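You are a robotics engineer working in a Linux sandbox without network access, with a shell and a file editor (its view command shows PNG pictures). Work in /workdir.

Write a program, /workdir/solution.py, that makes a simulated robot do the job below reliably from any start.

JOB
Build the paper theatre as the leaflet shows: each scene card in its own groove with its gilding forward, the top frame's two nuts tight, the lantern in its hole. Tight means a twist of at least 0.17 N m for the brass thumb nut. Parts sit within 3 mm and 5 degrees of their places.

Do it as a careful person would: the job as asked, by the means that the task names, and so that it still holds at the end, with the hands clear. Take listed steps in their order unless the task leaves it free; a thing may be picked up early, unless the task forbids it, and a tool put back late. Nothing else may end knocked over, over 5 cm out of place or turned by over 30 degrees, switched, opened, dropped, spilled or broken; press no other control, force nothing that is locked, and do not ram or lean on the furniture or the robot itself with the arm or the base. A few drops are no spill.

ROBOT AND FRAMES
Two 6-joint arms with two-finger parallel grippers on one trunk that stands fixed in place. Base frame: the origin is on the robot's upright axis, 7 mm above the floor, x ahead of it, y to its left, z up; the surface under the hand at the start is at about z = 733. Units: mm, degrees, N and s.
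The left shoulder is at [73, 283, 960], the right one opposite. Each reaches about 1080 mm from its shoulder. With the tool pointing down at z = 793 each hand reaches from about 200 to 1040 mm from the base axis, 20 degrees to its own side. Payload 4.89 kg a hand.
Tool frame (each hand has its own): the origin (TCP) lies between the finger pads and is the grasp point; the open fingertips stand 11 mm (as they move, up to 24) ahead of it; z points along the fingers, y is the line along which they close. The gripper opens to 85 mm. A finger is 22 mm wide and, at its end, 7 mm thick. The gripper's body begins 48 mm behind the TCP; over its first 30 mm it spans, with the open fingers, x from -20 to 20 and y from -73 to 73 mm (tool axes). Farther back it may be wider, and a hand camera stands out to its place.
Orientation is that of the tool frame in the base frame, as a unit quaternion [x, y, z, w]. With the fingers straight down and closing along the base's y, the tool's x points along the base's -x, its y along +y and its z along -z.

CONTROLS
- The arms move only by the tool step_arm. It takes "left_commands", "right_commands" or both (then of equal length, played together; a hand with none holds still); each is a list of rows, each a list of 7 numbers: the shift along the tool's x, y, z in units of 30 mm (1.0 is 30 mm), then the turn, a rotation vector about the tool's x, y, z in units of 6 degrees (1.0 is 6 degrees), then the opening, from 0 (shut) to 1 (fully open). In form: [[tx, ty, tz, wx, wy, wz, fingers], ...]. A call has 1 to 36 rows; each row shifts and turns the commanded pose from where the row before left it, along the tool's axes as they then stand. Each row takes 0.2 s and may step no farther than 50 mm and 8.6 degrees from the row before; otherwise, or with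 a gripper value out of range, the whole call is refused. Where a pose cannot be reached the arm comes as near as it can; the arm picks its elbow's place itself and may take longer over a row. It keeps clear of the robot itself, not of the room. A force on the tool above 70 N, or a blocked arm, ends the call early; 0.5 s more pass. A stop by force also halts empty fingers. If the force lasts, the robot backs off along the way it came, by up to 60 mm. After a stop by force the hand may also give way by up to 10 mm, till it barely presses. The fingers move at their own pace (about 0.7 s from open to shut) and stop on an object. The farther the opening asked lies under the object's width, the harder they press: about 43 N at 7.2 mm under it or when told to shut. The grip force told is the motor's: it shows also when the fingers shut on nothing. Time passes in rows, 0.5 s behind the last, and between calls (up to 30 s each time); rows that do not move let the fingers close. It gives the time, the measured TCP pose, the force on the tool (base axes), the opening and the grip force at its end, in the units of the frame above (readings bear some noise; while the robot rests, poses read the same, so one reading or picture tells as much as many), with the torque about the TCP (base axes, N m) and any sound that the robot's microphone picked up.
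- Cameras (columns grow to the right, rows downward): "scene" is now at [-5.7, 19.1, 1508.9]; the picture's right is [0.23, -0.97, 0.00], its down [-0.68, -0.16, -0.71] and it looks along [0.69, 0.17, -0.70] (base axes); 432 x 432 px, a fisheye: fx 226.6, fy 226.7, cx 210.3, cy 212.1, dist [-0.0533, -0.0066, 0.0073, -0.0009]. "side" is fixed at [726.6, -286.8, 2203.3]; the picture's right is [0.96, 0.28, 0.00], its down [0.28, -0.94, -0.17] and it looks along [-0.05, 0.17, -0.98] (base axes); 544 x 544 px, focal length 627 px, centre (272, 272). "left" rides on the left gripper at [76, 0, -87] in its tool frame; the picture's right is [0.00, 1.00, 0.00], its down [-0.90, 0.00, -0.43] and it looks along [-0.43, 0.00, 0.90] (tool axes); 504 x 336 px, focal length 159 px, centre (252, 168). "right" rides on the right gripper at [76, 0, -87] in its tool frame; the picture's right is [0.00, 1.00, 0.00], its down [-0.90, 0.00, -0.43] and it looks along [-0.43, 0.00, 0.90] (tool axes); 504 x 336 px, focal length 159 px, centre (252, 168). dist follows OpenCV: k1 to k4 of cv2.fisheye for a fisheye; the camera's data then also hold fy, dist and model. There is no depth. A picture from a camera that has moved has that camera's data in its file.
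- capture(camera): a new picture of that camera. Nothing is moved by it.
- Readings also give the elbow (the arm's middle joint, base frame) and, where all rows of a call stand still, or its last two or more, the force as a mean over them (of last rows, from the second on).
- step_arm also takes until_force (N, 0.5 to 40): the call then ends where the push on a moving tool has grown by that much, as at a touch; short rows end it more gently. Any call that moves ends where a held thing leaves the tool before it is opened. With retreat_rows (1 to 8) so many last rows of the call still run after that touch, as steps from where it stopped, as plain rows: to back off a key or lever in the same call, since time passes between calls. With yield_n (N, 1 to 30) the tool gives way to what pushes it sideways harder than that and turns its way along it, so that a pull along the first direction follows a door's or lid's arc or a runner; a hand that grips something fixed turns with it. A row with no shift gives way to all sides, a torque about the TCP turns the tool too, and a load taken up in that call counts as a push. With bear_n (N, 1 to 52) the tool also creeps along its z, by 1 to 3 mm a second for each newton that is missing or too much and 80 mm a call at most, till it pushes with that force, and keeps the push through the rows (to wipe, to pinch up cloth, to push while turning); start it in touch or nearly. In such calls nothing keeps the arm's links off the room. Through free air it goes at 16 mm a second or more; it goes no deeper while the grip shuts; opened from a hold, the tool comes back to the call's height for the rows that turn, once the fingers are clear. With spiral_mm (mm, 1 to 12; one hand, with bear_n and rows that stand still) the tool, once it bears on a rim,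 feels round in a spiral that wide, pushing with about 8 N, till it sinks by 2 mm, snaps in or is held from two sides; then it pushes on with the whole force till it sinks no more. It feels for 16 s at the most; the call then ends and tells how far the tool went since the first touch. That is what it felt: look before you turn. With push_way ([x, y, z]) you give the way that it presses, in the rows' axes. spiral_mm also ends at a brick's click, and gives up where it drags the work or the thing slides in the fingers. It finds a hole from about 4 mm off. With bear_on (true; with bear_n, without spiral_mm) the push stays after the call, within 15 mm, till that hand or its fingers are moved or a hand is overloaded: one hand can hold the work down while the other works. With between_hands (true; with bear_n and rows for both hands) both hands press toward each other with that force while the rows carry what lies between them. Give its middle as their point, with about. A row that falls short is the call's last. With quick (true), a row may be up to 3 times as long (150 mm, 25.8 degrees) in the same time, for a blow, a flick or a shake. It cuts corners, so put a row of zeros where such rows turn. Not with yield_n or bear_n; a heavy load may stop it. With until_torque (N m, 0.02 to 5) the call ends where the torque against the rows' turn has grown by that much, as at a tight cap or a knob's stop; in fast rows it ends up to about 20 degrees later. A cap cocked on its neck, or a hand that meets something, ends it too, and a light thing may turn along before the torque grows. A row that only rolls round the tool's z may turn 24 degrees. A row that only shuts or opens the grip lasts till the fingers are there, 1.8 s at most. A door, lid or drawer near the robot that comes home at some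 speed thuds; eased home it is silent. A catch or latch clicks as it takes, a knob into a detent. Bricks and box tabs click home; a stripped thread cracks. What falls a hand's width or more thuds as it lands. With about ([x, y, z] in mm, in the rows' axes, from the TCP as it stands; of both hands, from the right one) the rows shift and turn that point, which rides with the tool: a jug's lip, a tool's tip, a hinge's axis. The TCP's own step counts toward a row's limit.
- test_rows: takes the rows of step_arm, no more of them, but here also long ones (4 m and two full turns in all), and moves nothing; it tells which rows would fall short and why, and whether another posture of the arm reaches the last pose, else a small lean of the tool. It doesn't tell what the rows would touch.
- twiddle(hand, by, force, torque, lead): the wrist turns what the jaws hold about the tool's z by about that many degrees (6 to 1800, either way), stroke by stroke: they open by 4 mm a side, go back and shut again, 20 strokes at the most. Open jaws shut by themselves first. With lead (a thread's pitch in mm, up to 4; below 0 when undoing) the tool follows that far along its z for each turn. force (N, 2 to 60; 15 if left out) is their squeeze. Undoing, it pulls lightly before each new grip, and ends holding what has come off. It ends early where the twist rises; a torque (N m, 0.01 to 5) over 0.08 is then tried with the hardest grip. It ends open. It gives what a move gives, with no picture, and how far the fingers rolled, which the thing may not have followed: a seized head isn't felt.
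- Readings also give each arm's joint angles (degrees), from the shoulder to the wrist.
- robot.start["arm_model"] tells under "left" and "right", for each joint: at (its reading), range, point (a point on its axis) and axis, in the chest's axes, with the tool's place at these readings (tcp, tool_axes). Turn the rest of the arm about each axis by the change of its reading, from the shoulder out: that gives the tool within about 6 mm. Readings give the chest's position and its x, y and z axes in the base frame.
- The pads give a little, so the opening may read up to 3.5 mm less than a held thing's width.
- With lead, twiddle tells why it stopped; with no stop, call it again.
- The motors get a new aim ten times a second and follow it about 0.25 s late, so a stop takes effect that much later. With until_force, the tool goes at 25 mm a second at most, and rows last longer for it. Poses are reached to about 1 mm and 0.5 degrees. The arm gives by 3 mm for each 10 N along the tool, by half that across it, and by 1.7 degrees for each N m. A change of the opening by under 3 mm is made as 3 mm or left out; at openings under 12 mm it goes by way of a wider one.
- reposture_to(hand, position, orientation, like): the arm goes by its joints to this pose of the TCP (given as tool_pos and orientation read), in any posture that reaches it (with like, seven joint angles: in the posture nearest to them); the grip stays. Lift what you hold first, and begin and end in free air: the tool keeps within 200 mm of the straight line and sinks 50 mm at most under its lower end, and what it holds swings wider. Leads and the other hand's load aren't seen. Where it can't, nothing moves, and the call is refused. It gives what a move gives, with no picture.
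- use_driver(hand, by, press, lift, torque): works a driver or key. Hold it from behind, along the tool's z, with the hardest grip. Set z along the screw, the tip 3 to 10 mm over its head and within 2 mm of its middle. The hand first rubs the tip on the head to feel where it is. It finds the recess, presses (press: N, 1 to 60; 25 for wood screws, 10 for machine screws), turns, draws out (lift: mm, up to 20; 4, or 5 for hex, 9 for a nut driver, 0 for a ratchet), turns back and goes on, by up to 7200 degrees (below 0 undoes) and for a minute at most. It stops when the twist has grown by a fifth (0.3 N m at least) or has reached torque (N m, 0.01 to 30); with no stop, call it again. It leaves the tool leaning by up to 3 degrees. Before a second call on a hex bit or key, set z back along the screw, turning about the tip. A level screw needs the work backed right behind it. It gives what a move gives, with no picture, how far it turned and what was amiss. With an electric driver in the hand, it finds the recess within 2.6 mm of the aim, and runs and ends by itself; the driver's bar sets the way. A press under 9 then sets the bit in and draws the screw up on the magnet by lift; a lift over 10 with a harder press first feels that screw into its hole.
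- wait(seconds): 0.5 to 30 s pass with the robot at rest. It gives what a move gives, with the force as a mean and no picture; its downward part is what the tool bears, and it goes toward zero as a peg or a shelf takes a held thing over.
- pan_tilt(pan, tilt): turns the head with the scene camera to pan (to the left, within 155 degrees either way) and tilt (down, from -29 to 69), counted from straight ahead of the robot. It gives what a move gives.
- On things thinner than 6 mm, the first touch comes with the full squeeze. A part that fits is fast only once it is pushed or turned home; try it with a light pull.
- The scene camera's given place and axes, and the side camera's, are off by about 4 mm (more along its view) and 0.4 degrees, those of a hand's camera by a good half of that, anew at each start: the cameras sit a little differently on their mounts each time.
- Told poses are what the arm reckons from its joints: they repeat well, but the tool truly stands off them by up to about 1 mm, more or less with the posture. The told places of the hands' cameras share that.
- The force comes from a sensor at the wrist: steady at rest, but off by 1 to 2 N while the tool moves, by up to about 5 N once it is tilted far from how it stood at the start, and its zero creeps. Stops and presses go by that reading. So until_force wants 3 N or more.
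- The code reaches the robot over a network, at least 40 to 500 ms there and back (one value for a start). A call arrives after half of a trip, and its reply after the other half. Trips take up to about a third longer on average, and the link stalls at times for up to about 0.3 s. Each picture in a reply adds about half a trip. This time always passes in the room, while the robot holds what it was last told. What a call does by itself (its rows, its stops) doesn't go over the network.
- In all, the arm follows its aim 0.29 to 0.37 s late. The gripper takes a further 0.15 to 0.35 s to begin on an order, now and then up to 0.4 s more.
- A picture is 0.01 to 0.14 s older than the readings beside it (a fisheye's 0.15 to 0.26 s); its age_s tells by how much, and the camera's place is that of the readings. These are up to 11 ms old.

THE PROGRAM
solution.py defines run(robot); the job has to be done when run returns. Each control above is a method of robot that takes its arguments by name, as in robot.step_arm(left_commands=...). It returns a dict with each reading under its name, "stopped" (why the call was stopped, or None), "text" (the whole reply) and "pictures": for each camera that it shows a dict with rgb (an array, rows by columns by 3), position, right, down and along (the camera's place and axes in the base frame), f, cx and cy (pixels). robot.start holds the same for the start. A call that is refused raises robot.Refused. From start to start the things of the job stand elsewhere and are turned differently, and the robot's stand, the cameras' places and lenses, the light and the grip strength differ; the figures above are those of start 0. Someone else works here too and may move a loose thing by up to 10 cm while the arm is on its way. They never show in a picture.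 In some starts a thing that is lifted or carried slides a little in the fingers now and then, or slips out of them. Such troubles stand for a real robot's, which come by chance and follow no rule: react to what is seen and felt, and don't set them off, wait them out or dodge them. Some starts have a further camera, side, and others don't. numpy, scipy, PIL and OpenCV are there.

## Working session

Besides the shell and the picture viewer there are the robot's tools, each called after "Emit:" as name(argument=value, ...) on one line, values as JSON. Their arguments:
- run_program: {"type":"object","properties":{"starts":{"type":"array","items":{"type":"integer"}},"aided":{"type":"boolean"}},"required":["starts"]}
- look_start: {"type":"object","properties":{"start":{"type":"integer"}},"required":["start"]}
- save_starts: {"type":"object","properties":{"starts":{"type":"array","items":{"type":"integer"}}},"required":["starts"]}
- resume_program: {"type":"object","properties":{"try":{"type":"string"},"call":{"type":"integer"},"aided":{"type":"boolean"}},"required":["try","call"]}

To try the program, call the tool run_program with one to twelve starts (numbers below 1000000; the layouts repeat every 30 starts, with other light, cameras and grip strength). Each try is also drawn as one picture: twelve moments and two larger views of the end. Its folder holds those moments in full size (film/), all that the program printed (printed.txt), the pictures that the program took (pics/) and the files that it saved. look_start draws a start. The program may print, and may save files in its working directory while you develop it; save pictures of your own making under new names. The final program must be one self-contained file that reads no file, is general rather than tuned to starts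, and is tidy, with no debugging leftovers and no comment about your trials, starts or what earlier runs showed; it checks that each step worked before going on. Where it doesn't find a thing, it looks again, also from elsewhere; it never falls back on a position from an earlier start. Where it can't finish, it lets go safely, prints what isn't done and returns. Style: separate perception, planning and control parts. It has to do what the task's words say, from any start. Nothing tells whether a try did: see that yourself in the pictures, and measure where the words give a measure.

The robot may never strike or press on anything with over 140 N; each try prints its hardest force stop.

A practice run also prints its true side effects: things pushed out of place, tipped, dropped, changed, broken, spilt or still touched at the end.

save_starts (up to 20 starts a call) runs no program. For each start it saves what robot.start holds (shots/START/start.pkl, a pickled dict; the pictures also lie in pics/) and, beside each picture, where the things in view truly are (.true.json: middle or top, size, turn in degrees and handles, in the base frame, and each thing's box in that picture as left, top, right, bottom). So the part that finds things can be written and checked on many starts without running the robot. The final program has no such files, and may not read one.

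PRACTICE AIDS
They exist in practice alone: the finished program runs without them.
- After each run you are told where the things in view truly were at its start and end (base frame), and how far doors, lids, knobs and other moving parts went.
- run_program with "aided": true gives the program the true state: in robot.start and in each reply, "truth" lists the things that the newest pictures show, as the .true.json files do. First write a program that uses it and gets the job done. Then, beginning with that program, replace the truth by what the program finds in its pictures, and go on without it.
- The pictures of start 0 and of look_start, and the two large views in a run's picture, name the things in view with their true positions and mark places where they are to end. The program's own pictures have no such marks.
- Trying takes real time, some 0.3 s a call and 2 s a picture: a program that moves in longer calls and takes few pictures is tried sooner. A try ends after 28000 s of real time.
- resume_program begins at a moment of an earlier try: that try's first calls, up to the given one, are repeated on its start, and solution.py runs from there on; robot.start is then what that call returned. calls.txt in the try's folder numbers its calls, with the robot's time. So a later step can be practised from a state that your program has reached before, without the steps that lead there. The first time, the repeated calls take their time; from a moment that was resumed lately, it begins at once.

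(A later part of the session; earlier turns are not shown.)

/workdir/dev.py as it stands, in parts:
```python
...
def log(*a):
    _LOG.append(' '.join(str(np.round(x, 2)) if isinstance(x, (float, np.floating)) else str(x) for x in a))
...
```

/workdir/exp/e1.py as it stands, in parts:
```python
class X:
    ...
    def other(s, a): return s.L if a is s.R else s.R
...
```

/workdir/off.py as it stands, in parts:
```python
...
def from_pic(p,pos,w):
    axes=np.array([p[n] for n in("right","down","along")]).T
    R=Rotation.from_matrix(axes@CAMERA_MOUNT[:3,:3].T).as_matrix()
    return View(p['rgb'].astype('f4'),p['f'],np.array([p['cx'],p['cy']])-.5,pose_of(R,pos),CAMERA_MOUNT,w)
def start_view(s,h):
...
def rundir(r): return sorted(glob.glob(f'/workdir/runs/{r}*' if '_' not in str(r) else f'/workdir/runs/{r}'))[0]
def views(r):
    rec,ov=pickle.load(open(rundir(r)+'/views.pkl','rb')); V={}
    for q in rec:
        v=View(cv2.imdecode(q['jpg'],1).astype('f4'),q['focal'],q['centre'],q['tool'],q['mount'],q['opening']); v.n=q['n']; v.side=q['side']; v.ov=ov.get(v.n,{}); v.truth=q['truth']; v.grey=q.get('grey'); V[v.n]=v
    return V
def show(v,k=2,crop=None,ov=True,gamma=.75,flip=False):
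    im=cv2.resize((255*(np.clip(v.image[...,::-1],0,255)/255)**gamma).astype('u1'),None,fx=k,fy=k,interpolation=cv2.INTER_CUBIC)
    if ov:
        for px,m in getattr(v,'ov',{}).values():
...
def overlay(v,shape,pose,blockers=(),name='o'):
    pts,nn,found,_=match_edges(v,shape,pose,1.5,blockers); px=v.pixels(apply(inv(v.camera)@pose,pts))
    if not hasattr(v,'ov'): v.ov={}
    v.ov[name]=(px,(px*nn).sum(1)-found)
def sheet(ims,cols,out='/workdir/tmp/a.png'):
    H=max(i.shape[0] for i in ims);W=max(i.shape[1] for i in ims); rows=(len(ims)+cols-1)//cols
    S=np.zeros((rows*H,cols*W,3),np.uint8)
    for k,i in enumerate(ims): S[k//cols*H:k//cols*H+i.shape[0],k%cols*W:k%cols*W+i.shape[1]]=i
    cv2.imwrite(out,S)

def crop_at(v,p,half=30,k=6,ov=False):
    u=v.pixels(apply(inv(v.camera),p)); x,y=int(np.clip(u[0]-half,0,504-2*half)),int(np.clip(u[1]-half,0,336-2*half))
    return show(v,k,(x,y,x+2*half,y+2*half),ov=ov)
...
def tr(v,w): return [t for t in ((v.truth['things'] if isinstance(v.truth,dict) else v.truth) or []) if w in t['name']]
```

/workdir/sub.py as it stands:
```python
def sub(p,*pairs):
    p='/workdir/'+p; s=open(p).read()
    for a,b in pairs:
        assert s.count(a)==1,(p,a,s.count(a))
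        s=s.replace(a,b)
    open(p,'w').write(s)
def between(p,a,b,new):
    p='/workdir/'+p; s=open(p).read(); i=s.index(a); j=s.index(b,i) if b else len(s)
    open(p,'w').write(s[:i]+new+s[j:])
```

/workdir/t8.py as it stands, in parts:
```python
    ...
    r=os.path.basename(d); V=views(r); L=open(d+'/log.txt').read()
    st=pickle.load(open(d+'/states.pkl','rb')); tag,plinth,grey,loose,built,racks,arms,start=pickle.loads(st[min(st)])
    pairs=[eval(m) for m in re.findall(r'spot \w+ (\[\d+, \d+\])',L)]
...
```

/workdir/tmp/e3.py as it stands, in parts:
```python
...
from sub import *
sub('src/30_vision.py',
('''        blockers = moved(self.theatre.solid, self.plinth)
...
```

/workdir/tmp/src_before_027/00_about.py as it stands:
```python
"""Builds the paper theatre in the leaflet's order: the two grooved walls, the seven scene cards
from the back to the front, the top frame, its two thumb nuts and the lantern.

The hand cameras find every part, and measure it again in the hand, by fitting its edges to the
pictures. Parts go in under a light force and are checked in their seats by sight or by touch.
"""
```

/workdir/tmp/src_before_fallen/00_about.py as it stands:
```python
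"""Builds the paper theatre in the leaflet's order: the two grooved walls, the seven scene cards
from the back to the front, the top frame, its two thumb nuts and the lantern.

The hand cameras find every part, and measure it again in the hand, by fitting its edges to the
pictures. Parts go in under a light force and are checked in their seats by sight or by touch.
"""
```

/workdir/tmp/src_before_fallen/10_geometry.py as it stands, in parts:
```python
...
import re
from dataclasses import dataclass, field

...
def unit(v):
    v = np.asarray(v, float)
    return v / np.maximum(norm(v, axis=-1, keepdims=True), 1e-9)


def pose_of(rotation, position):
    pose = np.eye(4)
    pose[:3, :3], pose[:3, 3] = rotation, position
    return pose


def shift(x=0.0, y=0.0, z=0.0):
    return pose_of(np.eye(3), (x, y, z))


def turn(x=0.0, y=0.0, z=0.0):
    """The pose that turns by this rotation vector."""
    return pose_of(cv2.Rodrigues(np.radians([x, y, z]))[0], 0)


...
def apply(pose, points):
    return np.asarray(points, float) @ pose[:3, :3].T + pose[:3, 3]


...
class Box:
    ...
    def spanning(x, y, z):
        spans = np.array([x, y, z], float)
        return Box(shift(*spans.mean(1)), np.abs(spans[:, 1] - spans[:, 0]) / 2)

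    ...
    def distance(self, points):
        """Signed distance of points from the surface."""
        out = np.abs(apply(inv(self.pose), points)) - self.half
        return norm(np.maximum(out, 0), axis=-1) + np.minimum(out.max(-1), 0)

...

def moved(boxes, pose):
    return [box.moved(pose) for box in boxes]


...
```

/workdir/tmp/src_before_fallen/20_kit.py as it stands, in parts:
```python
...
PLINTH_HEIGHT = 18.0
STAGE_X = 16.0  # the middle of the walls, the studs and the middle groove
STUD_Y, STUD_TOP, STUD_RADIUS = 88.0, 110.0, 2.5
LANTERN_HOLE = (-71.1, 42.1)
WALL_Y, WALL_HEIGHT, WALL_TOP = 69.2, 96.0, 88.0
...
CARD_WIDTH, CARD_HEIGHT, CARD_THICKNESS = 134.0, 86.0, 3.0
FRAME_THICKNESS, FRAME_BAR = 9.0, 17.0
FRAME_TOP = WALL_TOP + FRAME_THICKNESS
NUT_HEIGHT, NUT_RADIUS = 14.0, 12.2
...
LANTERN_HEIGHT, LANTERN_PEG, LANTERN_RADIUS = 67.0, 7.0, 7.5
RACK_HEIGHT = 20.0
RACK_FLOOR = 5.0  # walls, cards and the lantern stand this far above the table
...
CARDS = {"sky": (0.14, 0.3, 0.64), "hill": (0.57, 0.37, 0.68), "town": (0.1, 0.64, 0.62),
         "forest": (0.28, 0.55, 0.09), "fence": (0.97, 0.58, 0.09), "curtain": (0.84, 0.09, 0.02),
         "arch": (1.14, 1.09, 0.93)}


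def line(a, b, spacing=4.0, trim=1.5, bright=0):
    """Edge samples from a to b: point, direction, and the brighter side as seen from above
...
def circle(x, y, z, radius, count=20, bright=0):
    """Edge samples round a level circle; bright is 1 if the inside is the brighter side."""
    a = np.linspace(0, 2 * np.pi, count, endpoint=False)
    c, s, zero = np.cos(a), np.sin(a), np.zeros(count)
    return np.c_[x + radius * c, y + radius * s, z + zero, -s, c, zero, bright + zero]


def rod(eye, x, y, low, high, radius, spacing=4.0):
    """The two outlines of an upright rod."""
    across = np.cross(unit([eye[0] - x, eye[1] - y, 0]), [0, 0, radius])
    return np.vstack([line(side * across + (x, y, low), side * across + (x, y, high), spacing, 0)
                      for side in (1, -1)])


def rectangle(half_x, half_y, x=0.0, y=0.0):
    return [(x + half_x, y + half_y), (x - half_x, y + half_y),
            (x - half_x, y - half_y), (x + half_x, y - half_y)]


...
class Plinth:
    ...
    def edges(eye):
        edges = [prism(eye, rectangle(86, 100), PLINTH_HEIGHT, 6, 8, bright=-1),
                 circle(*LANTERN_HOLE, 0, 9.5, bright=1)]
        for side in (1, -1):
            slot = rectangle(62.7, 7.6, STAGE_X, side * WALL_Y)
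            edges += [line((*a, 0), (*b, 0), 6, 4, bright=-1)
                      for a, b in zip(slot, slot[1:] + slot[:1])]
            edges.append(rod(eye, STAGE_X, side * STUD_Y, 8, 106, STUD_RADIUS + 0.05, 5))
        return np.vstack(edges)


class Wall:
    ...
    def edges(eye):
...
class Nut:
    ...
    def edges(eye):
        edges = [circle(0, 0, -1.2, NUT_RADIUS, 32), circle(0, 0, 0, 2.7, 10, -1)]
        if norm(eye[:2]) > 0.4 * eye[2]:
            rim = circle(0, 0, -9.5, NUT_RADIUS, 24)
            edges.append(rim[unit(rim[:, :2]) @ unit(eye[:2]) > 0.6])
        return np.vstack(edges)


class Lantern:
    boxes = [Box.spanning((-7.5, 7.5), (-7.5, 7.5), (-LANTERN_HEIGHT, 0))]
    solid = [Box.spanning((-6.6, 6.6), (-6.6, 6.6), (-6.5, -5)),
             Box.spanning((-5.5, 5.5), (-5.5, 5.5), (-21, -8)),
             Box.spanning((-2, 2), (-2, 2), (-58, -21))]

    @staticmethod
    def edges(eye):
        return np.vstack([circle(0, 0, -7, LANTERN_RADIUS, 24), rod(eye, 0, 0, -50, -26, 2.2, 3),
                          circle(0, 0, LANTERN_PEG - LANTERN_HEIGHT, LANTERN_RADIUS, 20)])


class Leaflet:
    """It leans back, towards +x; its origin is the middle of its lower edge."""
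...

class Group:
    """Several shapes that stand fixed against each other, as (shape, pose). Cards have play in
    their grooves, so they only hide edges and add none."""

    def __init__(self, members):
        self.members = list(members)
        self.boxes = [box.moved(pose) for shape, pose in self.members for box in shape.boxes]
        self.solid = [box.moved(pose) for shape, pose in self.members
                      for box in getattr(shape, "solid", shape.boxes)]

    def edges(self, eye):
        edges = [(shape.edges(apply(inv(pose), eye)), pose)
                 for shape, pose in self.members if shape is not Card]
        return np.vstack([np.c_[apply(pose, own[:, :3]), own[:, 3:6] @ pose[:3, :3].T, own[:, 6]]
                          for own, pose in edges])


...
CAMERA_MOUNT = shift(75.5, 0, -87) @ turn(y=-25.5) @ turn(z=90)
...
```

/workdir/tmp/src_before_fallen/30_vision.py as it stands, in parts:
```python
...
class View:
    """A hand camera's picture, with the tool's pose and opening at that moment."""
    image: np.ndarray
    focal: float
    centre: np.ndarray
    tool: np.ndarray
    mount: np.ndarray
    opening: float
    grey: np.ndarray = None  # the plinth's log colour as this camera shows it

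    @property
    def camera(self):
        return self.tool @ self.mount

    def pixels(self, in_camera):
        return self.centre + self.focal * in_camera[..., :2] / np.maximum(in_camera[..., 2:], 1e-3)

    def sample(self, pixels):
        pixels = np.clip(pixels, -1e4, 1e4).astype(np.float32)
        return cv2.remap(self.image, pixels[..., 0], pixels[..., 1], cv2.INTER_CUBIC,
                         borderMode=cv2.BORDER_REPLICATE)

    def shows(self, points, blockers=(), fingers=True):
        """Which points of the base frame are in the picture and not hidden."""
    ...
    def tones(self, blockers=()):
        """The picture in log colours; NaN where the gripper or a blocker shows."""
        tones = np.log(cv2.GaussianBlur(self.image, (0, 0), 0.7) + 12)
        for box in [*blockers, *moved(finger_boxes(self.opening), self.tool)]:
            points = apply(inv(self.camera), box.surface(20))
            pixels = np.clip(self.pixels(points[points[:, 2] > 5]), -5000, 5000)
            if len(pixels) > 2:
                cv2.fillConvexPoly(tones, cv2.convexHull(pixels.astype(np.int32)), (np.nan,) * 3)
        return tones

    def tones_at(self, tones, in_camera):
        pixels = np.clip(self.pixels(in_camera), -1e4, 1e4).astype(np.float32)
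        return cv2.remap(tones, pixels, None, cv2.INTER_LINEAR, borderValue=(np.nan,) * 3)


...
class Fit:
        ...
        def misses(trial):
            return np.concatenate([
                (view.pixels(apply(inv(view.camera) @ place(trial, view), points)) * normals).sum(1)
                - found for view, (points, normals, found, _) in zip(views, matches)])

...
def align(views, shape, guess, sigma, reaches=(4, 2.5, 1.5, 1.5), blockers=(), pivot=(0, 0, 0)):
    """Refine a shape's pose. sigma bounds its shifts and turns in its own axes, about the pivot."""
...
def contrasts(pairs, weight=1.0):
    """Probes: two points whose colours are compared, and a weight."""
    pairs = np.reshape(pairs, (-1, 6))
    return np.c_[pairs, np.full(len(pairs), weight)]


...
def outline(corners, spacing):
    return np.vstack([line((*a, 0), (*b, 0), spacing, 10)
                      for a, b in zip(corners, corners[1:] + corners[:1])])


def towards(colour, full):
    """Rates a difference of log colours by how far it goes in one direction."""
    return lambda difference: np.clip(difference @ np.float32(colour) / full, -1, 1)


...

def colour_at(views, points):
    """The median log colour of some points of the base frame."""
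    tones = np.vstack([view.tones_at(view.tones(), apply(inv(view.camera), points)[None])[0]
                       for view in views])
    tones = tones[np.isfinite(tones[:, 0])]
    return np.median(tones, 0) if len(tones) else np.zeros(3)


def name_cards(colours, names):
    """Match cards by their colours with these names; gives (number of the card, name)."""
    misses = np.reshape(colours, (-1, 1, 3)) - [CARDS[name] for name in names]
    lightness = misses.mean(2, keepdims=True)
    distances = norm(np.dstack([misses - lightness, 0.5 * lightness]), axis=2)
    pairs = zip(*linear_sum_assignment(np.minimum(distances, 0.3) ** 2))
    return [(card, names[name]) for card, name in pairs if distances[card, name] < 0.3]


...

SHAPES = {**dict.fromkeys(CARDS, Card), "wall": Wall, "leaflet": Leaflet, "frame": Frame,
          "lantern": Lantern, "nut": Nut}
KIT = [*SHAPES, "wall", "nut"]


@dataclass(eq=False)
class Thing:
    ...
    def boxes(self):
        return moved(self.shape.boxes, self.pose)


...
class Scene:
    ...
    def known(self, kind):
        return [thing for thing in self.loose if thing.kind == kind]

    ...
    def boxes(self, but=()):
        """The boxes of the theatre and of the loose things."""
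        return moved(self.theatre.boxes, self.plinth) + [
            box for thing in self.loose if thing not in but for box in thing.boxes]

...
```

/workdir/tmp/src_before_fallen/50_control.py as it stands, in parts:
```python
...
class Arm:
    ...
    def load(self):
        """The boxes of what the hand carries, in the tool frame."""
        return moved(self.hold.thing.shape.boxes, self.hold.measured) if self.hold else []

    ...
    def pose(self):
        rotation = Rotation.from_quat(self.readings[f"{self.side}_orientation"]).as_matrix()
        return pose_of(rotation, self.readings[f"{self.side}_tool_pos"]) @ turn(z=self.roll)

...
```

View /workdir/tmp/a.png

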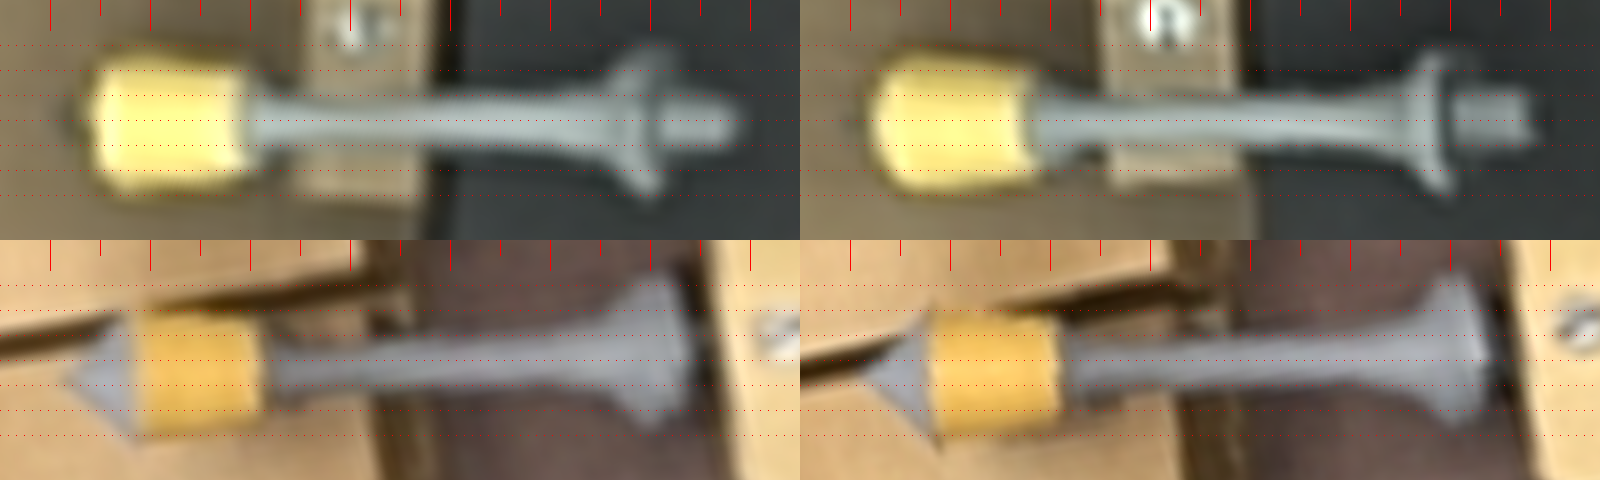

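```bash
cd /workdir && cat > tmp/q.py <<'E'
from off import *
ims=[]
runs=['028_start21','028_start25','028_start26','028_start30','028_start27']
best={}
for r in runs:
    V=views(r); S=pickle.load(open(rundir(r)+'/states.pkl','rb')); ks=sorted(S)
    for n,v in V.items():
        k=max([k for k in ks if k<=n],default=ks[0]); st=pickle.loads(S[k]); loose=[Thing(*t[:2]) for t in st[3]]; sc=Scene(st[1],loose,[Thing(*t) for t in st[4]])
        g=st[2][v.side=='left']
        for t in loose:
            if t.shape is not Card or (n>=ks[0] and t.kind in st[0]): continue
            Y,Z=np.meshgrid(np.linspace(-60,60,7),np.linspace(-5,-68,6)); P=apply(t.pose,np.c_[0*Y.ravel(),Y.ravel(),Z.ravel()])
            eye=apply(inv(t.pose),v.camera[:3,3])+(0,0,40); m=v.shows(P,sc.boxes(but=[t])).mean()**3*abs(eye[0])/norm(eye)**2
            if m>best.get(t.kind,(0,))[0]: best[t.kind]=(m,v,t,g,eye)
for k,(m,v,t,g,eye) in best.items():
    Y,Z=np.meshgrid(np.arange(75,-75,-1/3),np.arange(8,-92,-1/3)); P=np.dstack([0*Y,Y,Z])
    im=np.clip(v.sample(v.pixels(apply(inv(v.camera)@t.pose,P)))[...,::-1]*1.3,0,255).astype('u1').copy()
    for z in range(0,90,10): im[24+3*z,::10]=(0,0,255)
    cv2.putText(im,k,(3,14),0,.5,(0,255,255),1); ims.append(im)
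    print(k,eye,colour_at([v],apply(t.pose,line((0,-60,-5),(0,60,-5))[:,:3]))-g,CARDS[k])
sheet(ims,4)
V=views('028_start32'); v=V[187]; card = shift(736,142,754) @ turn(z=4) @ turn(y=90) @ shift(z=43)
print(colour_at([v],apply(card,line((0,-60,-5),(0,60,-5))[:,:3]))-v.grey)
E
./py tmp/q.py
```

```text
forest [-87.01   0.74 201.52] [-0.26  0.09 -0.52] (0.28, 0.55, 0.09)
curtain [-53.87   0.98 200.25] [ 0.73 -0.13 -0.23] (0.84, 0.09, 0.02)
hill [-126.73    0.54  204.14] [ 0.21 -0.07  0.39] (0.57, 0.37, 0.68)
fence [-79.37   0.46 211.65] [ 0.89  0.42 -0.31] (0.97, 0.58, 0.09)
arch [-80.07   1.19 205.93] [0.54 0.44 0.22] (1.14, 1.09, 0.93)
town [-46.23   0.67 204.05] [-0.28  0.11 -0.03] (0.1, 0.64, 0.62)
sky [-120.95    0.29  204.68] [-0.47 -0.15  0.27] (0.14, 0.3, 0.64)
[1.11 0.71 0.2 ]
```

View /workdir/tmp/a.png

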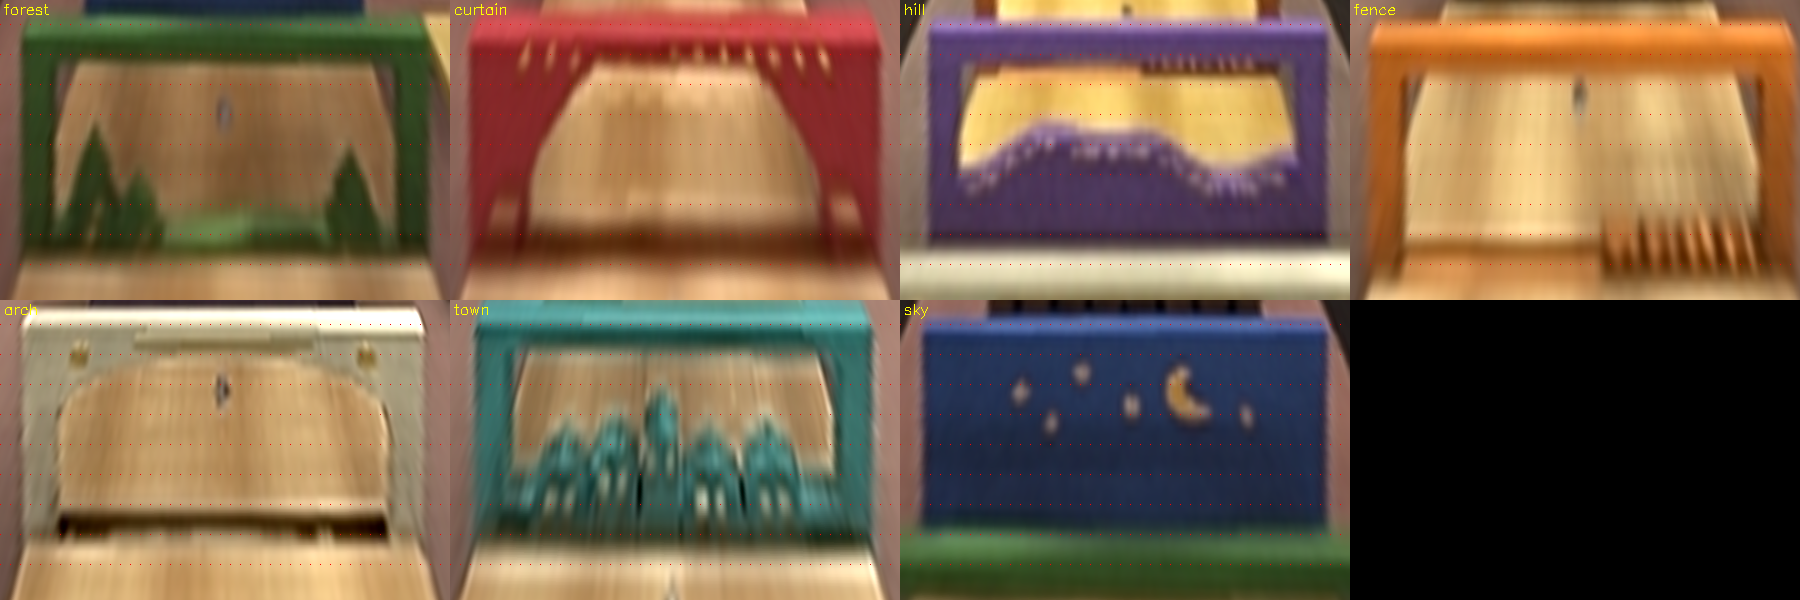

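```bash
cd /workdir && cat > tmp/ed.py <<'E'
from sub import *
sub('src/00_about.py',("from dataclasses import dataclass, field","from dataclasses import dataclass, field, replace"))
# ---- kit
between('src/20_kit.py','def rod(','def rectangle','''def flanks(eye, low, high, spacing, x=0.0, y=0.0):
    """The two outlines of an upright rod or cone whose ends are given as (z, radius)."""
    across = np.cross(unit([eye[0] - x, eye[1] - y, 0]), [0, 0, 1])
    return np.vstack([line(*(side * radius * across + (x, y, z) for z, radius in (low, high)),
                           spacing, 0) for side in (1, -1)])


def near_rim(eye, z, radius, count):
    """The part of a level circle that faces the eye."""
    rim = circle(0, 0, z, radius, count)
    return rim[unit(rim[:, :2]) @ unit(eye[:2]) > 0.6]


''')
sub('src/20_kit.py',
("            edges.append(rod(eye, STAGE_X, side * STUD_Y, 8, 106, STUD_RADIUS + 0.05, 5))",
 "            edges.append(flanks(eye, (8, STUD_RADIUS), (106, STUD_RADIUS), 5, STAGE_X, side * STUD_Y))"),
("88.0, 110.0, 2.5","88.0, 110.0, 2.55"),
("""            rim = circle(0, 0, -9.5, NUT_RADIUS, 24)
            edges.append(rim[unit(rim[:, :2]) @ unit(eye[:2]) > 0.6])
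""","""            edges.append(near_rim(eye, -9.5, NUT_RADIUS, 24))
"""),
("""        return np.vstack([circle(0, 0, -7, LANTERN_RADIUS, 24), rod(eye, 0, 0, -50, -26, 2.2, 3),
                          circle(0, 0, LANTERN_PEG - LANTERN_HEIGHT, LANTERN_RADIUS, 20)])
""","""        edges = [circle(0, 0, -7, LANTERN_RADIUS, 24), flanks(eye, (-50, 2.3), (-26, 2.3), 3),
                 circle(0, 0, LANTERN_PEG - LANTERN_HEIGHT, LANTERN_RADIUS, 20)]
        if norm(eye[:2]) > 1.3 * eye[2]:
            edges += [flanks(eye, (-20, 5.4), (-9, 6.6), 2), near_rim(eye, -20.8, 5.4, 20),
                      flanks(eye, (-66, 3), (-62, 3), 2)]
        return np.vstack(edges)
"""),
("Box.spanning((-5.5, 5.5), (-5.5, 5.5), (-21, -8))","Box.spanning((-5, 5), (-5, 5), (-21, -8))"))
# ---- vision
between('src/30_vision.py','def towards(','def colour_at','''def colour_gap(a, b, lightness_weight):
    """How unlike two log colours are; their hue counts for more than their lightness."""
    miss = a - np.float32(b)
    lightness = miss.mean(-1)
    return np.sqrt(np.maximum((miss ** 2).sum(-1) - (3 - lightness_weight ** 2) * lightness ** 2, 0))


def towards(colour, full):
    """Rates two log colours by how far the first goes beyond the second in one direction."""
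    return lambda first, second: np.clip((first - second) @ np.float32(colour) / full, -1, 1)


def unlike(full):
    return lambda first, second: np.minimum(norm(first - second, axis=-1) / full, 1)


def painted(colour):
    """Rates two log colours by how much nearer to this one the first is than the second."""
    return lambda first, second: np.clip(
        (np.minimum(colour_gap(second, colour, 0.4), 0.45) - colour_gap(first, colour, 0.4)) / 0.2, -1, 1)


def postures(heights, yaws=(0,), pitches=(0,), pivot=0.0):
    """A shape's poses over a point of the table; pivot is the z of its own point that is there."""
    return [shift(z=height) @ turn(z=yaw) @ turn(y=pitch) @ shift(z=-pivot)
            for height, yaw, pitch in itertools.product(heights, yaws, pitches)]


@dataclass
class Pattern:
    """How a shape is told from its surroundings."""
    shape: type
    postures: list
    probes: np.ndarray
    rate: object
    step: float  # of the search
    score: float  # the least score of the probes
    play: tuple  # how far the shape may be from where the probes fit best
    merit: float  # the least merit of its edge fit
    racked: bool = False  # whether a rack hides its foot
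    sweep: float = 1.4  # how far the search reaches, in heights of the camera

    def cover(self, table):
        return [slab(0, RACK_HEIGHT).moved(table)] * self.racked


UPRIGHT = {pattern.shape: pattern for pattern in (
    Pattern(Plinth, postures([PLINTH_HEIGHT], range(-30, 31, 4)),
            across(outline(rectangle(86, 100), 25), 7, 7),
            towards((-1, -1, -1), 0.9), 6, 0.4, (6, 6, 20, 0.1, 0.1, 3), 60),
    Pattern(Leaflet, postures([0], range(-30, 31, 3)),
            np.vstack([across(line((0, 210, 0), (0, -210, 0), 28, 10), 7, 9),
                       across(Leaflet.edges(None)[::8], 7, 9)]),
            towards((1, 1, 1), 0.9), 7, 0.25, (6, 8, 1, 0.1, 2, 2), 20),
    Pattern(Wall, postures([RACK_FLOOR + WALL_HEIGHT], (0, 180)),
            np.vstack([across(line((7, -62, 0), (7, 62, 0), 16, 6), 3, 3),
                       contrasts([(3, s * 58, 0, 3, s * 66, 0) for s in (1, -1)], 3),
                       contrasts([(-4, y, 0, -4, y + 8, 0) for y in range(-48, 49, 16)], 2),
                       contrasts([(3, y, 0, 3, y + 8, 0) for y in range(-48, 49, 16)], -1.5)]),
            unlike(0.4), 2, 0.6, (3, 3, 2, 0.3, 1.5, 1.5), 120, racked=True),
    Pattern(Card, postures([RACK_FLOOR + CARD_HEIGHT]),
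            np.vstack([contrasts([(0, y, 0, x, y, 0) for y in range(-60, 61, 20) for x in (4.5, -4.5)]),
                       contrasts([(0, s * 63, 0, 0, s * 71, 0) for s in (1, -1)], 4),
                       contrasts([(0, y - 21, 0, 0, y, 0) for y in range(-42, 64, 21)], -2)]),
            unlike(0.45), 1.5, 0.25, (2, 4, 0.7, 0.2, 2.5, 0.5), 30, racked=True),
    Pattern(Frame, postures([FRAME_THICKNESS], range(-90, 90, 6)),
            np.vstack([across(outline(rectangle(66, 99), 28), 7, 7),
                       across(outline(rectangle(49, 56)[::-1], 28), 7, 7)]),
            towards((1, 1, 1), 0.9), 6, 0.3, (6, 6, 2, 0.2, 0.2, 5), 60),
    Pattern(Nut, postures([NUT_HEIGHT]),
            np.vstack([across(circle(0, 0, 0, 12.5, 10), 4.5, 8), across(circle(0, 0, 0, 8, 5), 0, -8)]),
            towards((0.3, 1, -1), 0.35), 2.5, 0.5, (3, 3, 1, 0.1, 0.1, 0.1), 25),
    Pattern(Lantern, postures([RACK_FLOOR + LANTERN_HEIGHT]),
            np.vstack([across(circle(0, 0, z, LANTERN_RADIUS, 8), 4, 4) for z in (-7, -60)]),
            towards((-1, 0, 1), 0.2), 2, 0.7, (2, 2, 1, 1, 1, 0.1), 30))}
ROW_PLAY = 0.6  # how far a card may stand aside from where it is expected in its rack


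def fallen_pattern(kind):
    """How a part is told that leans, lies on its side, or lies on something else."""
    upright = UPRIGHT[SHAPES[kind]]
    pattern = replace(upright, play=(6, 6, 6, 8, 8, 8), racked=False, sweep=0.8)
    on_top = PLINTH_HEIGHT + FRAME_TOP
    if kind == "frame":
        return replace(pattern, postures=postures([18, 35, on_top + 5], range(-90, 90, 6)))
    if kind == "nut":
        return replace(pattern, postures=postures(np.array([RACK_HEIGHT, on_top]) + NUT_HEIGHT),
                       play=(3, 3, 5, 0.1, 0.1, 0.1))
    if kind == "wall":
        return replace(pattern, postures=postures([RACK_HEIGHT], (0, 180), (-28, -14, 14, 28), -WALL_HEIGHT))
    if kind == "lantern":
        yaws = range(0, 360, 12)
        probes = contrasts([(0, s * inner, z, 0, s * outer, z) for s in (1, -1) for z, inner, outer in
                            ((-11, 3, 10), (-17, 2, 9), (-28, 0, 7), (-42, 0, 7), (-56, 2, 12))])
        return replace(pattern, probes=probes, rate=painted(2 * (2 * [GLASS] + 3 * [PEWTER])), step=3, score=0.3,
                       postures=postures([LANTERN_RADIUS, RACK_HEIGHT + LANTERN_RADIUS], yaws, [90], -33)
                       + postures([RACK_HEIGHT], yaws, (64, 116), -33))
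    ring = across(outline(rectangle(CARD_HEIGHT / 2, CARD_WIDTH / 2, CARD_HEIGHT / 2), 22), 5, 6)
    return replace(pattern, probes=contrasts(apply(turn(y=90), ring[:, :6].reshape(-1, 3))),
                   rate=painted(CARDS[kind]), step=4, score=0.25, merit=100,
                   postures=postures([RACK_HEIGHT], (-10, 0, 10), (-103, -90, -45, -25, 25, 45, 90, 103),
                                     -CARD_HEIGHT))


def search(view, pattern, table, blockers, count, rows=()):
    """The poses near the camera at which a pattern's probes fit best. If points are given as
    rows, only the lines through them along the table's x are searched."""
    above = shift(z=pattern.postures[0][2, 3])
    eye = apply(inv(table @ above), view.camera[:3, 3])
    span = np.arange(-pattern.sweep * eye[2], pattern.sweep * eye[2], pattern.step)
    lines = apply(inv(table), rows)[:, 1] if len(rows) else eye[1] + span
    cells = np.stack(np.meshgrid(eye[0] + span, lines, [0.0]), -1).reshape(-1, 3)
    cells = cells[view.shows(apply(table @ above, cells), fingers=False)]
    to_camera, tones = inv(view.camera) @ table, view.tones(blockers)
    offsets = (cells @ to_camera[:3, :3].T).astype(np.float32)
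    weights = pattern.probes[:, 6] / pattern.probes[:, 6].clip(0).sum()
    scores = np.zeros((len(pattern.postures), len(cells)))
    for score, posture in zip(scores, pattern.postures):
        points = apply(to_camera @ posture, pattern.probes[:, :6].reshape(-1, 3)).astype(np.float32)
        for first in range(0, len(cells), 8000):
            seen = view.tones_at(tones, offsets[first:first + 8000, None] + points)
            score[first:first + 8000] = np.nan_to_num(pattern.rate(seen[:, ::2], seen[:, 1::2])) @ weights
    best, found = scores.max(0), []
    while len(found) < count and best.max(initial=0) > pattern.score:
        i = best.argmax()
        found.append(table @ shift(*cells[i]) @ pattern.postures[scores[:, i].argmax()])
        best[(np.abs(cells - cells[i])[:, :2] < (6 * pattern.step, 15 * pattern.step)).all(1)] = -1
    return found


def spot(views, pattern, table, blockers=(), count=3, rows=()):
    """Fits of the things on the table that match a pattern, the most convincing first.
    Each guess from one view has to hold up in all of them."""
    shape, fits = pattern.shape, []
    hiding, play = [*blockers, *pattern.cover(table)], list(pattern.play)
    if len(rows):
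        play[1] = ROW_PLAY
    for view in views:
        for guess in search(view, pattern, table, blockers, count, rows):
            first = align([view], shape, guess, play, (5, 3, 2), hiding)
            if first.support > 0.45:
                fits.append(align(views, shape, first.pose, play, (3, 2, 1.5), hiding))
    distinct = []
    for fit in sorted(fits, key=lambda fit: -fit.merit):
        taken = [box for other in distinct for box in moved(shape.boxes, other.pose)]
        if fit.merit > pattern.merit and all(box.distance(fit.pose[:3, 3]) > 15 for box in taken):
            distinct.append(fit)
    return [max((align(views, shape, fit.pose @ shift(aside), play, (2, 1.5, 1.5), hiding)
                 for aside in (0, 2.5, -2.5)),  # a thin part's one edge is easily taken for the other
                key=lambda fit: fit.merit) for fit in distinct]


''')
sub('src/30_vision.py',
("    grey: np.ndarray = None  # the plinth's log colour as this camera shows it","    grey: np.ndarray  # the plinth's log colour as this camera shows it"),
('''"""The picture in log colours; NaN where the gripper or a blocker shows."""
        tones = np.log(cv2.GaussianBlur(self.image, (0, 0), 0.7) + 12)''','''"""The picture's log colours against the plinth's; NaN where the hand or a blocker shows."""
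        tones = np.log(cv2.GaussianBlur(self.image, (0, 0), 0.7) + 12) - np.float32(self.grey)'''),
('''    misses = np.reshape(colours, (-1, 1, 3)) - [CARDS[name] for name in names]
    lightness = misses.mean(2, keepdims=True)
    distances = norm(np.dstack([misses - lightness, 0.5 * lightness]), axis=2)
''','''    distances = colour_gap(np.reshape(colours, (-1, 1, 3)), [CARDS[name] for name in names], 0.5)
'''),
('''SHAPES = {**dict.fromkeys(CARDS, Card), "wall": Wall, "leaflet": Leaflet, "frame": Frame,
          "lantern": Lantern, "nut": Nut}
KIT = [*SHAPES, "wall", "nut"]

''',''))
sub('src/20_kit.py',('''class Group:''','''SHAPES = {**dict.fromkeys(CARDS, Card), "wall": Wall, "leaflet": Leaflet, "frame": Frame,
          "lantern": Lantern, "nut": Nut}
KIT = [*SHAPES, "wall", "nut"]


class Group:'''),
('''         "arch": (1.14, 1.09, 0.93)}
''','''         "arch": (1.14, 1.09, 0.93)}
GLASS, PEWTER = (1.17, 1.04, 0.59), (0.72, 0.71, 0.69)  # the lantern's colours
'''))
sub('src/10_geometry.py',('''def moved(boxes, pose):''','''def slab(low, high):
    return Box.spanning((-2000, 2000), (-2000, 2000), (low, high))


def moved(boxes, pose):'''))
sub('off.py',("pose_of(R,pos),CAMERA_MOUNT,w)","pose_of(R,pos),CAMERA_MOUNT,w,np.zeros(3))"),("q['mount'],q['opening']); v.n","q['mount'],q['opening'],None); v.n"),
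("v.grey=q.get('grey'); V[v.n]=v","v.grey=q.get('grey'); V[v.n]=v\n    S=states(r)\n    if S:\n        g=S[min(S)][2]\n        for v in V.values(): v.grey=g[v.side=='left'] if isinstance(g,list) else g"),
("def views(r):","def states(r): return {k:pickle.loads(b) for k,b in pickle.load(open(rundir(r)+'/states.pkl','rb')).items()}\ndef scene_at(r,n):\n    S=states(r); st=S[max([k for k in S if k<=n],default=min(S))]; sc=Scene(st[1],[Thing(*t) for t in st[3]],[Thing(*t) for t in st[4]],[Thing(*t) for t in st[5]] if isinstance(st[5],list) else []); return sc\ndef views(r):"))
E
./py tmp/ed.py && cat > tmp/f1.py <<'E'
from off import *
import time
ims=[]
for r,ns,kind,src in (('028_start32',(187,189),'fence',0),('027_start20',(452,454),'lantern',0),('027_start20',(457,459),'lantern',0),('026_start10',(520,522,524),'lantern','021_start10'),('028_start31',(274,276),'frame',0),('020_start10',(90,92),'wall',0)):
    V=views(r); vs=[V[n] for n in ns]; sc=scene_at(src or r,ns[0])
    if src:
        for v in vs: v.grey=states(src)[423][2]
    B=sc.boxes(but=sc.known(kind)); sh=SHAPES[kind]
    for name,p in (('up',UPRIGHT[sh]),('fallen',fallen_pattern(kind))):
        t=time.time(); F=spot(vs,p,sc.table,B); t=time.time()-t
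        print(r,kind,name,f'{t:.1f}s')
        for f in F:
            c=apply(f.pose,(0,0,sh.boxes[0].pose[2,3])); T=min(tr(vs[0],kind),key=lambda t:norm(t['centre']-c))
            print('    ',f'merit {f.merit:.0f} sup {f.support:.2f}',c-T['centre'],round(np.degrees(np.arccos(f.pose[2,2]))),T['tilt'],f.spread)
    if F: overlay(vs[-1],sh,F[0].pose,B); ims.append(crop_at(vs[-1],apply(F[0].pose,(0,0,sh.boxes[0].pose[2,3])),75,3,True))
sheet(ims,3)
E
./py tmp/f1.py
```

```text
Traceback (most recent call last):
  File "/workdir/tmp/ed.py", line 2, in <module>
    sub('src/00_about.py',("from dataclasses import dataclass, field","from dataclasses import dataclass, field, replace"))
    ~~~^^^^^^^^^^^^^^^^^^^^^^^^^^^^^^^^^^^^^^^^^^^^^^^^^^^^^^^^^^^^^^^^^^^^^^^^^^^^^^^^^^^^^^^^^^^^^^^^^^^^^^^^^^^^^^^^^^^^
  File "/workdir/sub.py", line 4, in sub
    assert s.count(a)==1,(p,a,s.count(a))
           ^^^^^^^^^^^^^
AssertionError: ('/workdir/src/00_about.py', 'from dataclasses import dataclass, field', 0)
python3.13: can't open file '/workdir/tmp/f1.py': [Errno 2] No such file or directory
```

View /workdir/tmp/a.png

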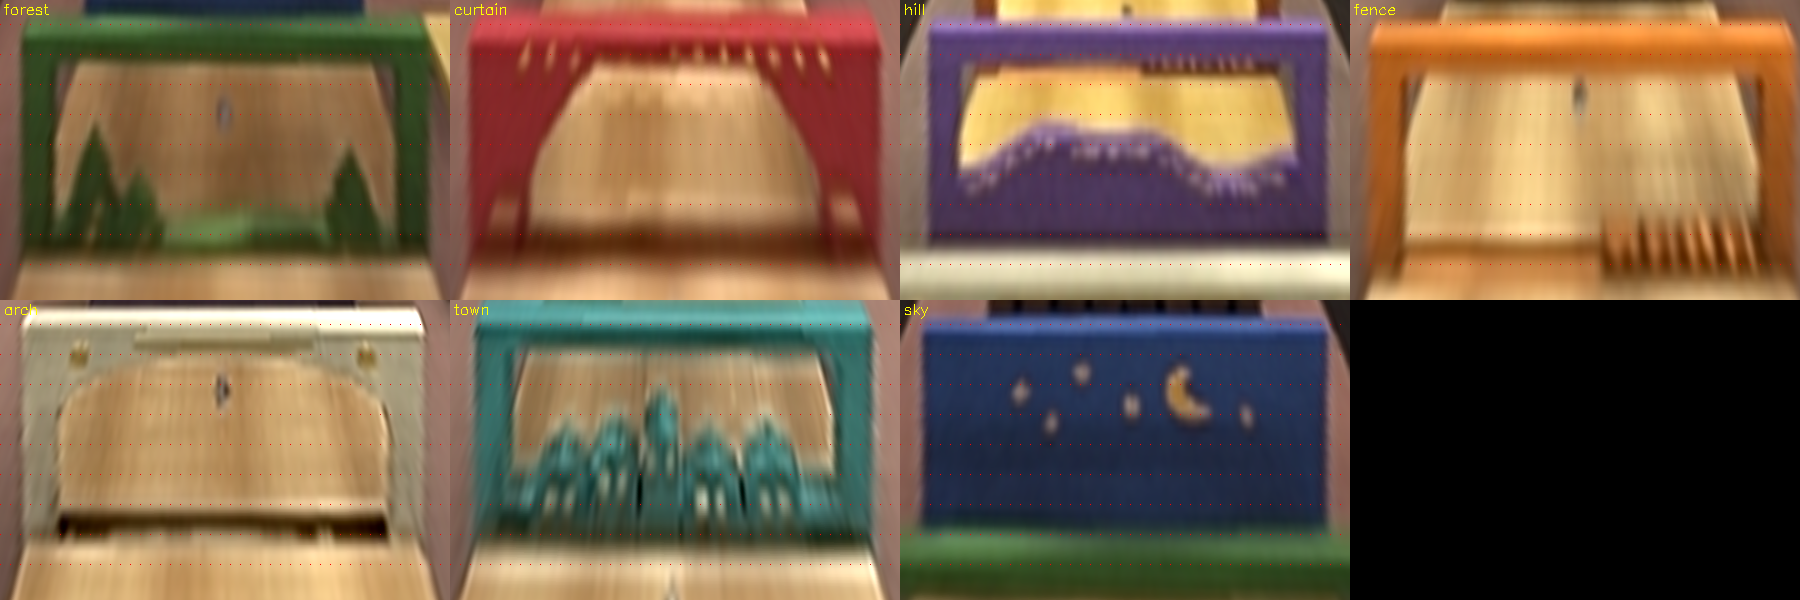

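```bash
cd /workdir && sed -i "s#sub('src/00_about.py'#sub('src/10_geometry.py'#" tmp/ed.py && ./py tmp/ed.py; cat > tmp/f1.py <<'E'
from off import *
import time
ims=[]
for r,ns,kind,src in (('028_start32',(187,189),'fence',0),('027_start20',(452,454),'lantern',0),('027_start20',(457,459),'lantern',0),('026_start10',(520,522,524),'lantern','021_start10'),('028_start31',(274,276),'frame',0),('020_start10',(90,92),'wall',0)):
    V=views(r); vs=[V[n] for n in ns]; sc=scene_at(src or r,ns[0])
    if src:
        for v in vs: v.grey=states(src)[423][2]
    B=sc.boxes(but=sc.known(kind)); sh=SHAPES[kind]
    for name,p in (('up',UPRIGHT[sh]),('fallen',fallen_pattern(kind))):
        t=time.time(); F=spot(vs,p,sc.table,B); t=time.time()-t
        print(r,kind,name,f'{t:.1f}s')
        for f in F:
            c=apply(f.pose,(0,0,sh.boxes[0].pose[2,3])); T=min(tr(vs[0],kind),key=lambda t:norm(t['centre']-c))
            print('    ',f'merit {f.merit:.0f} sup {f.support:.2f}',c-T['centre'],round(np.degrees(np.arccos(f.pose[2,2]))),T['tilt'],f.spread)
    if F: overlay(vs[-1],sh,F[0].pose,B); ims.append(crop_at(vs[-1],apply(F[0].pose,(0,0,sh.boxes[0].pose[2,3])),75,3,True))
sheet(ims,3)
E
./py tmp/f1.py
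```

```text
028_start32 fence up 0.6s
028_start32 fence fallen 1.8s
     merit 324 sup 0.99 [0.93 0.21 0.62] 90 90 [0.86 0.41 0.26 0.27 0.43 0.68]
027_start20 lantern up 0.1s
027_start20 lantern fallen 5.9s
     merit 51 sup 0.74 [ 113.71 -138.58    1.8 ] 120 116 [1.8  1.33 0.2  1.18 1.52 8.  ]
027_start20 lantern up 0.2s
027_start20 lantern fallen 5.6s
     merit 80 sup 0.79 [-0.31 -1.21 -2.26] 120 116 [1.11 0.51 0.74 0.52 1.01 4.96]
026_start10 lantern up 0.2s
026_start10 lantern fallen 8.6s
     merit 99 sup 0.71 [-2.03 -5.18  5.34] 82 62 [1.52 0.55 0.17 0.62 1.43 7.99]
028_start31 frame up 2.0s
028_start31 frame fallen 2.4s
     merit 337 sup 1.00 [-0.25 -0.41  0.8 ] 6 7 [0.17 0.16 0.33 0.28 0.23 0.14]
     merit 337 sup 1.00 [-0.25 -0.42  0.8 ] 6 7 [0.17 0.16 0.33 0.28 0.23 0.14]
020_start10 wall up 0.5s
020_start10 wall fallen 0.7s
```

```bash
cd /workdir && cat > tmp/f2.py <<'E'
from off import *
ims=[]
def score(v,p,pose,B):
    s=v.tones_at(v.tones(B),apply(inv(v.camera)@pose,p.probes[:,:6].reshape(-1,3))[None]); r=np.nan_to_num(p.rate(s[:,::2],s[:,1::2]))[0]; return r,s[0]
for r,ns,kind,src in (('027_start20',(452,454),'lantern',0),('026_start10',(520,522,524),'lantern','021_start10')):
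    V=views(r); vs=[V[n] for n in ns]; sc=scene_at(src or r,ns[0])
    if src:
        for v in vs: v.grey=states(src)[423][2]
    B=sc.boxes(but=sc.known(kind)); sh=SHAPES[kind]; p=fallen_pattern(kind); T=tr(vs[0],kind)[0]
    f=max((align(vs,sh,shift(*T['centre'])@turn(z=y)@turn(y=T['tilt'])@shift(z=33.5),(1,1,1,4,1,.01),(3,2,1.5),pivot=(0,0,-33.5)) for y in range(0,360,6)),key=lambda f:f.merit)
    print(r,'true fit',f.merit,f.support,f.values)
    for v in vs:
        rr,s=score(v,p,f.pose,B); print(' view',v.n,'true score',rr.mean(),rr); print(s[0:10:2].ravel())
        for g in search(v,p,sc.table,B,3):
            a=align([v],sh,g,p.play,(5,3,2),B); b=align(vs,sh,a.pose,p.play,(3,2,1.5),B)
            print('    ',score(v,p,g,B)[0].mean().round(2),*[(apply(q,(0,0,-33.5))-T['centre'],round(np.degrees(np.arccos(q[2,2])))) for q in (g,a.pose,b.pose)],round(a.support,2),round(b.support,2))
        overlay(v,sh,f.pose,B); ims.append(crop_at(v,T['centre'],30,6,True))
sheet(ims,5)
E
./py tmp/f2.py
```

```text
027_start20 true fit 84.00000000000003 0.7692307692307693 [ 0.45  0.57  0.13 -0.87  0.   -0.  ]
 view 452 true score 0.57432926 [1.   1.   1.   0.   0.   1.   1.   0.74 0.   0.  ]
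[1.18 1.04 0.57 1.15 1.03 0.71 0.81 0.78 0.73  nan  nan  nan  nan  nan  nan]
     0.64 (array([ -23.71, -193.89,  -11.64]), 90) (array([ -21.35, -193.79,   -9.12]), 88) (array([ -20.64, -194.42,   -9.22]), 88) 0.39 0.39
     0.6 (array([-4.67, -2.26,  0.64]), 64) (array([-7.87, -1.57,  1.72]), 68) (array([-6.9 , -1.19,  3.17]), 72) 0.77 0.63
     0.55 (array([ 115.85, -146.64,    1.08]), 116) (array([ 113.41, -138.5 ,    3.02]), 119) (array([ 113.93, -138.67,    1.56]), 120) 0.64 0.71
 view 454 true score 0.5975578 [1.   1.   1.   0.   0.   1.   1.   0.98 0.   0.  ]
[1.03 0.89 0.4  0.9  0.8  0.51 0.59 0.57 0.53  nan  nan  nan  nan  nan  nan]
     0.67 (array([-6.26, -1.22,  0.64]), 64) (array([-5.78, -1.24, -0.84]), 65) (array([-5.44, -2.78, -6.92]), 65) 0.68 0.6
     0.64 (array([112.03, 268.38,   1.08]), 116) (array([111.63, 264.93,   1.15]), 115) (array([111.03, 263.88,   2.2 ]), 116) 0.46 0.5
     0.52 (array([-72.72, 248.55,   1.08]), 116) (array([-70.5 , 240.04,   7.78]), 123) (array([-70.1 , 238.36,   8.11]), 123) 0.29 0.6
026_start10 true fit 106.0 0.7572815533980582 [ 0.01  0.05 -0.44  8.98 -0.73 -0.  ]
 view 520 true score 0.7027733 [0.17 0.12 1.   1.   0.87 0.43 0.44 1.   1.   1.  ]
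[1.01 0.89 0.32 1.03 0.9  0.29 0.52 0.55 0.49 0.59 0.65 0.63 0.58 0.66 0.64]
     0.73 (array([ -5.45, -22.21,  -0.79]), 64) (array([ -2.3 , -19.73,  -3.68]), 59) (array([ -1.97, -18.91,  -5.13]), 56) 0.51 0.55
     0.64 (array([ 65.1 , 101.62,  -0.79]), 64) (array([ 65.71, 100.2 ,  -4.06]), 62) (array([ 66.98, 100.07,  -5.64]), 63) 0.41 0.46
     0.64 (array([65.6 , 56.62, -0.79]), 64) (array([66.12, 55.77, -3.25]), 62) (array([65.92, 53.91, -2.56]), 60) 0.56 0.61
 view 522 true score 0.65955305 [ 0.31 -0.03  1.    1.    0.76  0.45  0.11  1.    1.    1.  ]
[1.06 0.93 0.44 1.08 0.95 0.35 0.57 0.57 0.48 0.61 0.64 0.62 0.64 0.71 0.69]
     0.67 (array([-3.52, -4.37,  6.93]), 90) (array([-2.71, -5.56,  6.63]), 85) (array([-1.97, -5.17,  5.14]), 82) 0.73 0.7
     0.56 (array([-79.12,  58.74,  -0.35]), 116) (array([-76.33,  59.77,  -0.84]), 117) (array([-76.47,  61.28,  -3.05]), 115) 0.47 0.36
     0.54 (array([ 73.26, 116.48, -13.07]), 90) (array([ 73.87, 114.21, -16.44]), 85) (array([ 71.94, 111.16, -12.86]), 81) 0.49 0.55
 view 524 true score 0.69786274 [ 0.36 -0.08  1.    1.    1.    0.37  0.34  1.    1.    0.99]
[0.97 0.86 0.41 1.   0.86 0.23 0.47 0.49 0.43 0.57 0.62 0.6  0.62 0.69 0.68]
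     0.73 (array([-2.51, -3.96,  6.93]), 90) (array([-2.66, -3.76,  9.64]), 90) (array([-1.78, -4.94,  4.58]), 84) 0.66 0.67
     0.61 (array([65.86, 45.72, -0.35]), 116) (array([67.65, 44.84, -2.62]), 108) (array([68.61, 44.89, -5.33]), 103) 0.43 0.54
     0.59 (array([ 65.51, 102.72,  -0.79]), 64) (array([ 65.81, 102.38,  -3.2 ]), 62) (array([ 67.38, 102.37,  -5.81]), 59) 0.5 0.49
```

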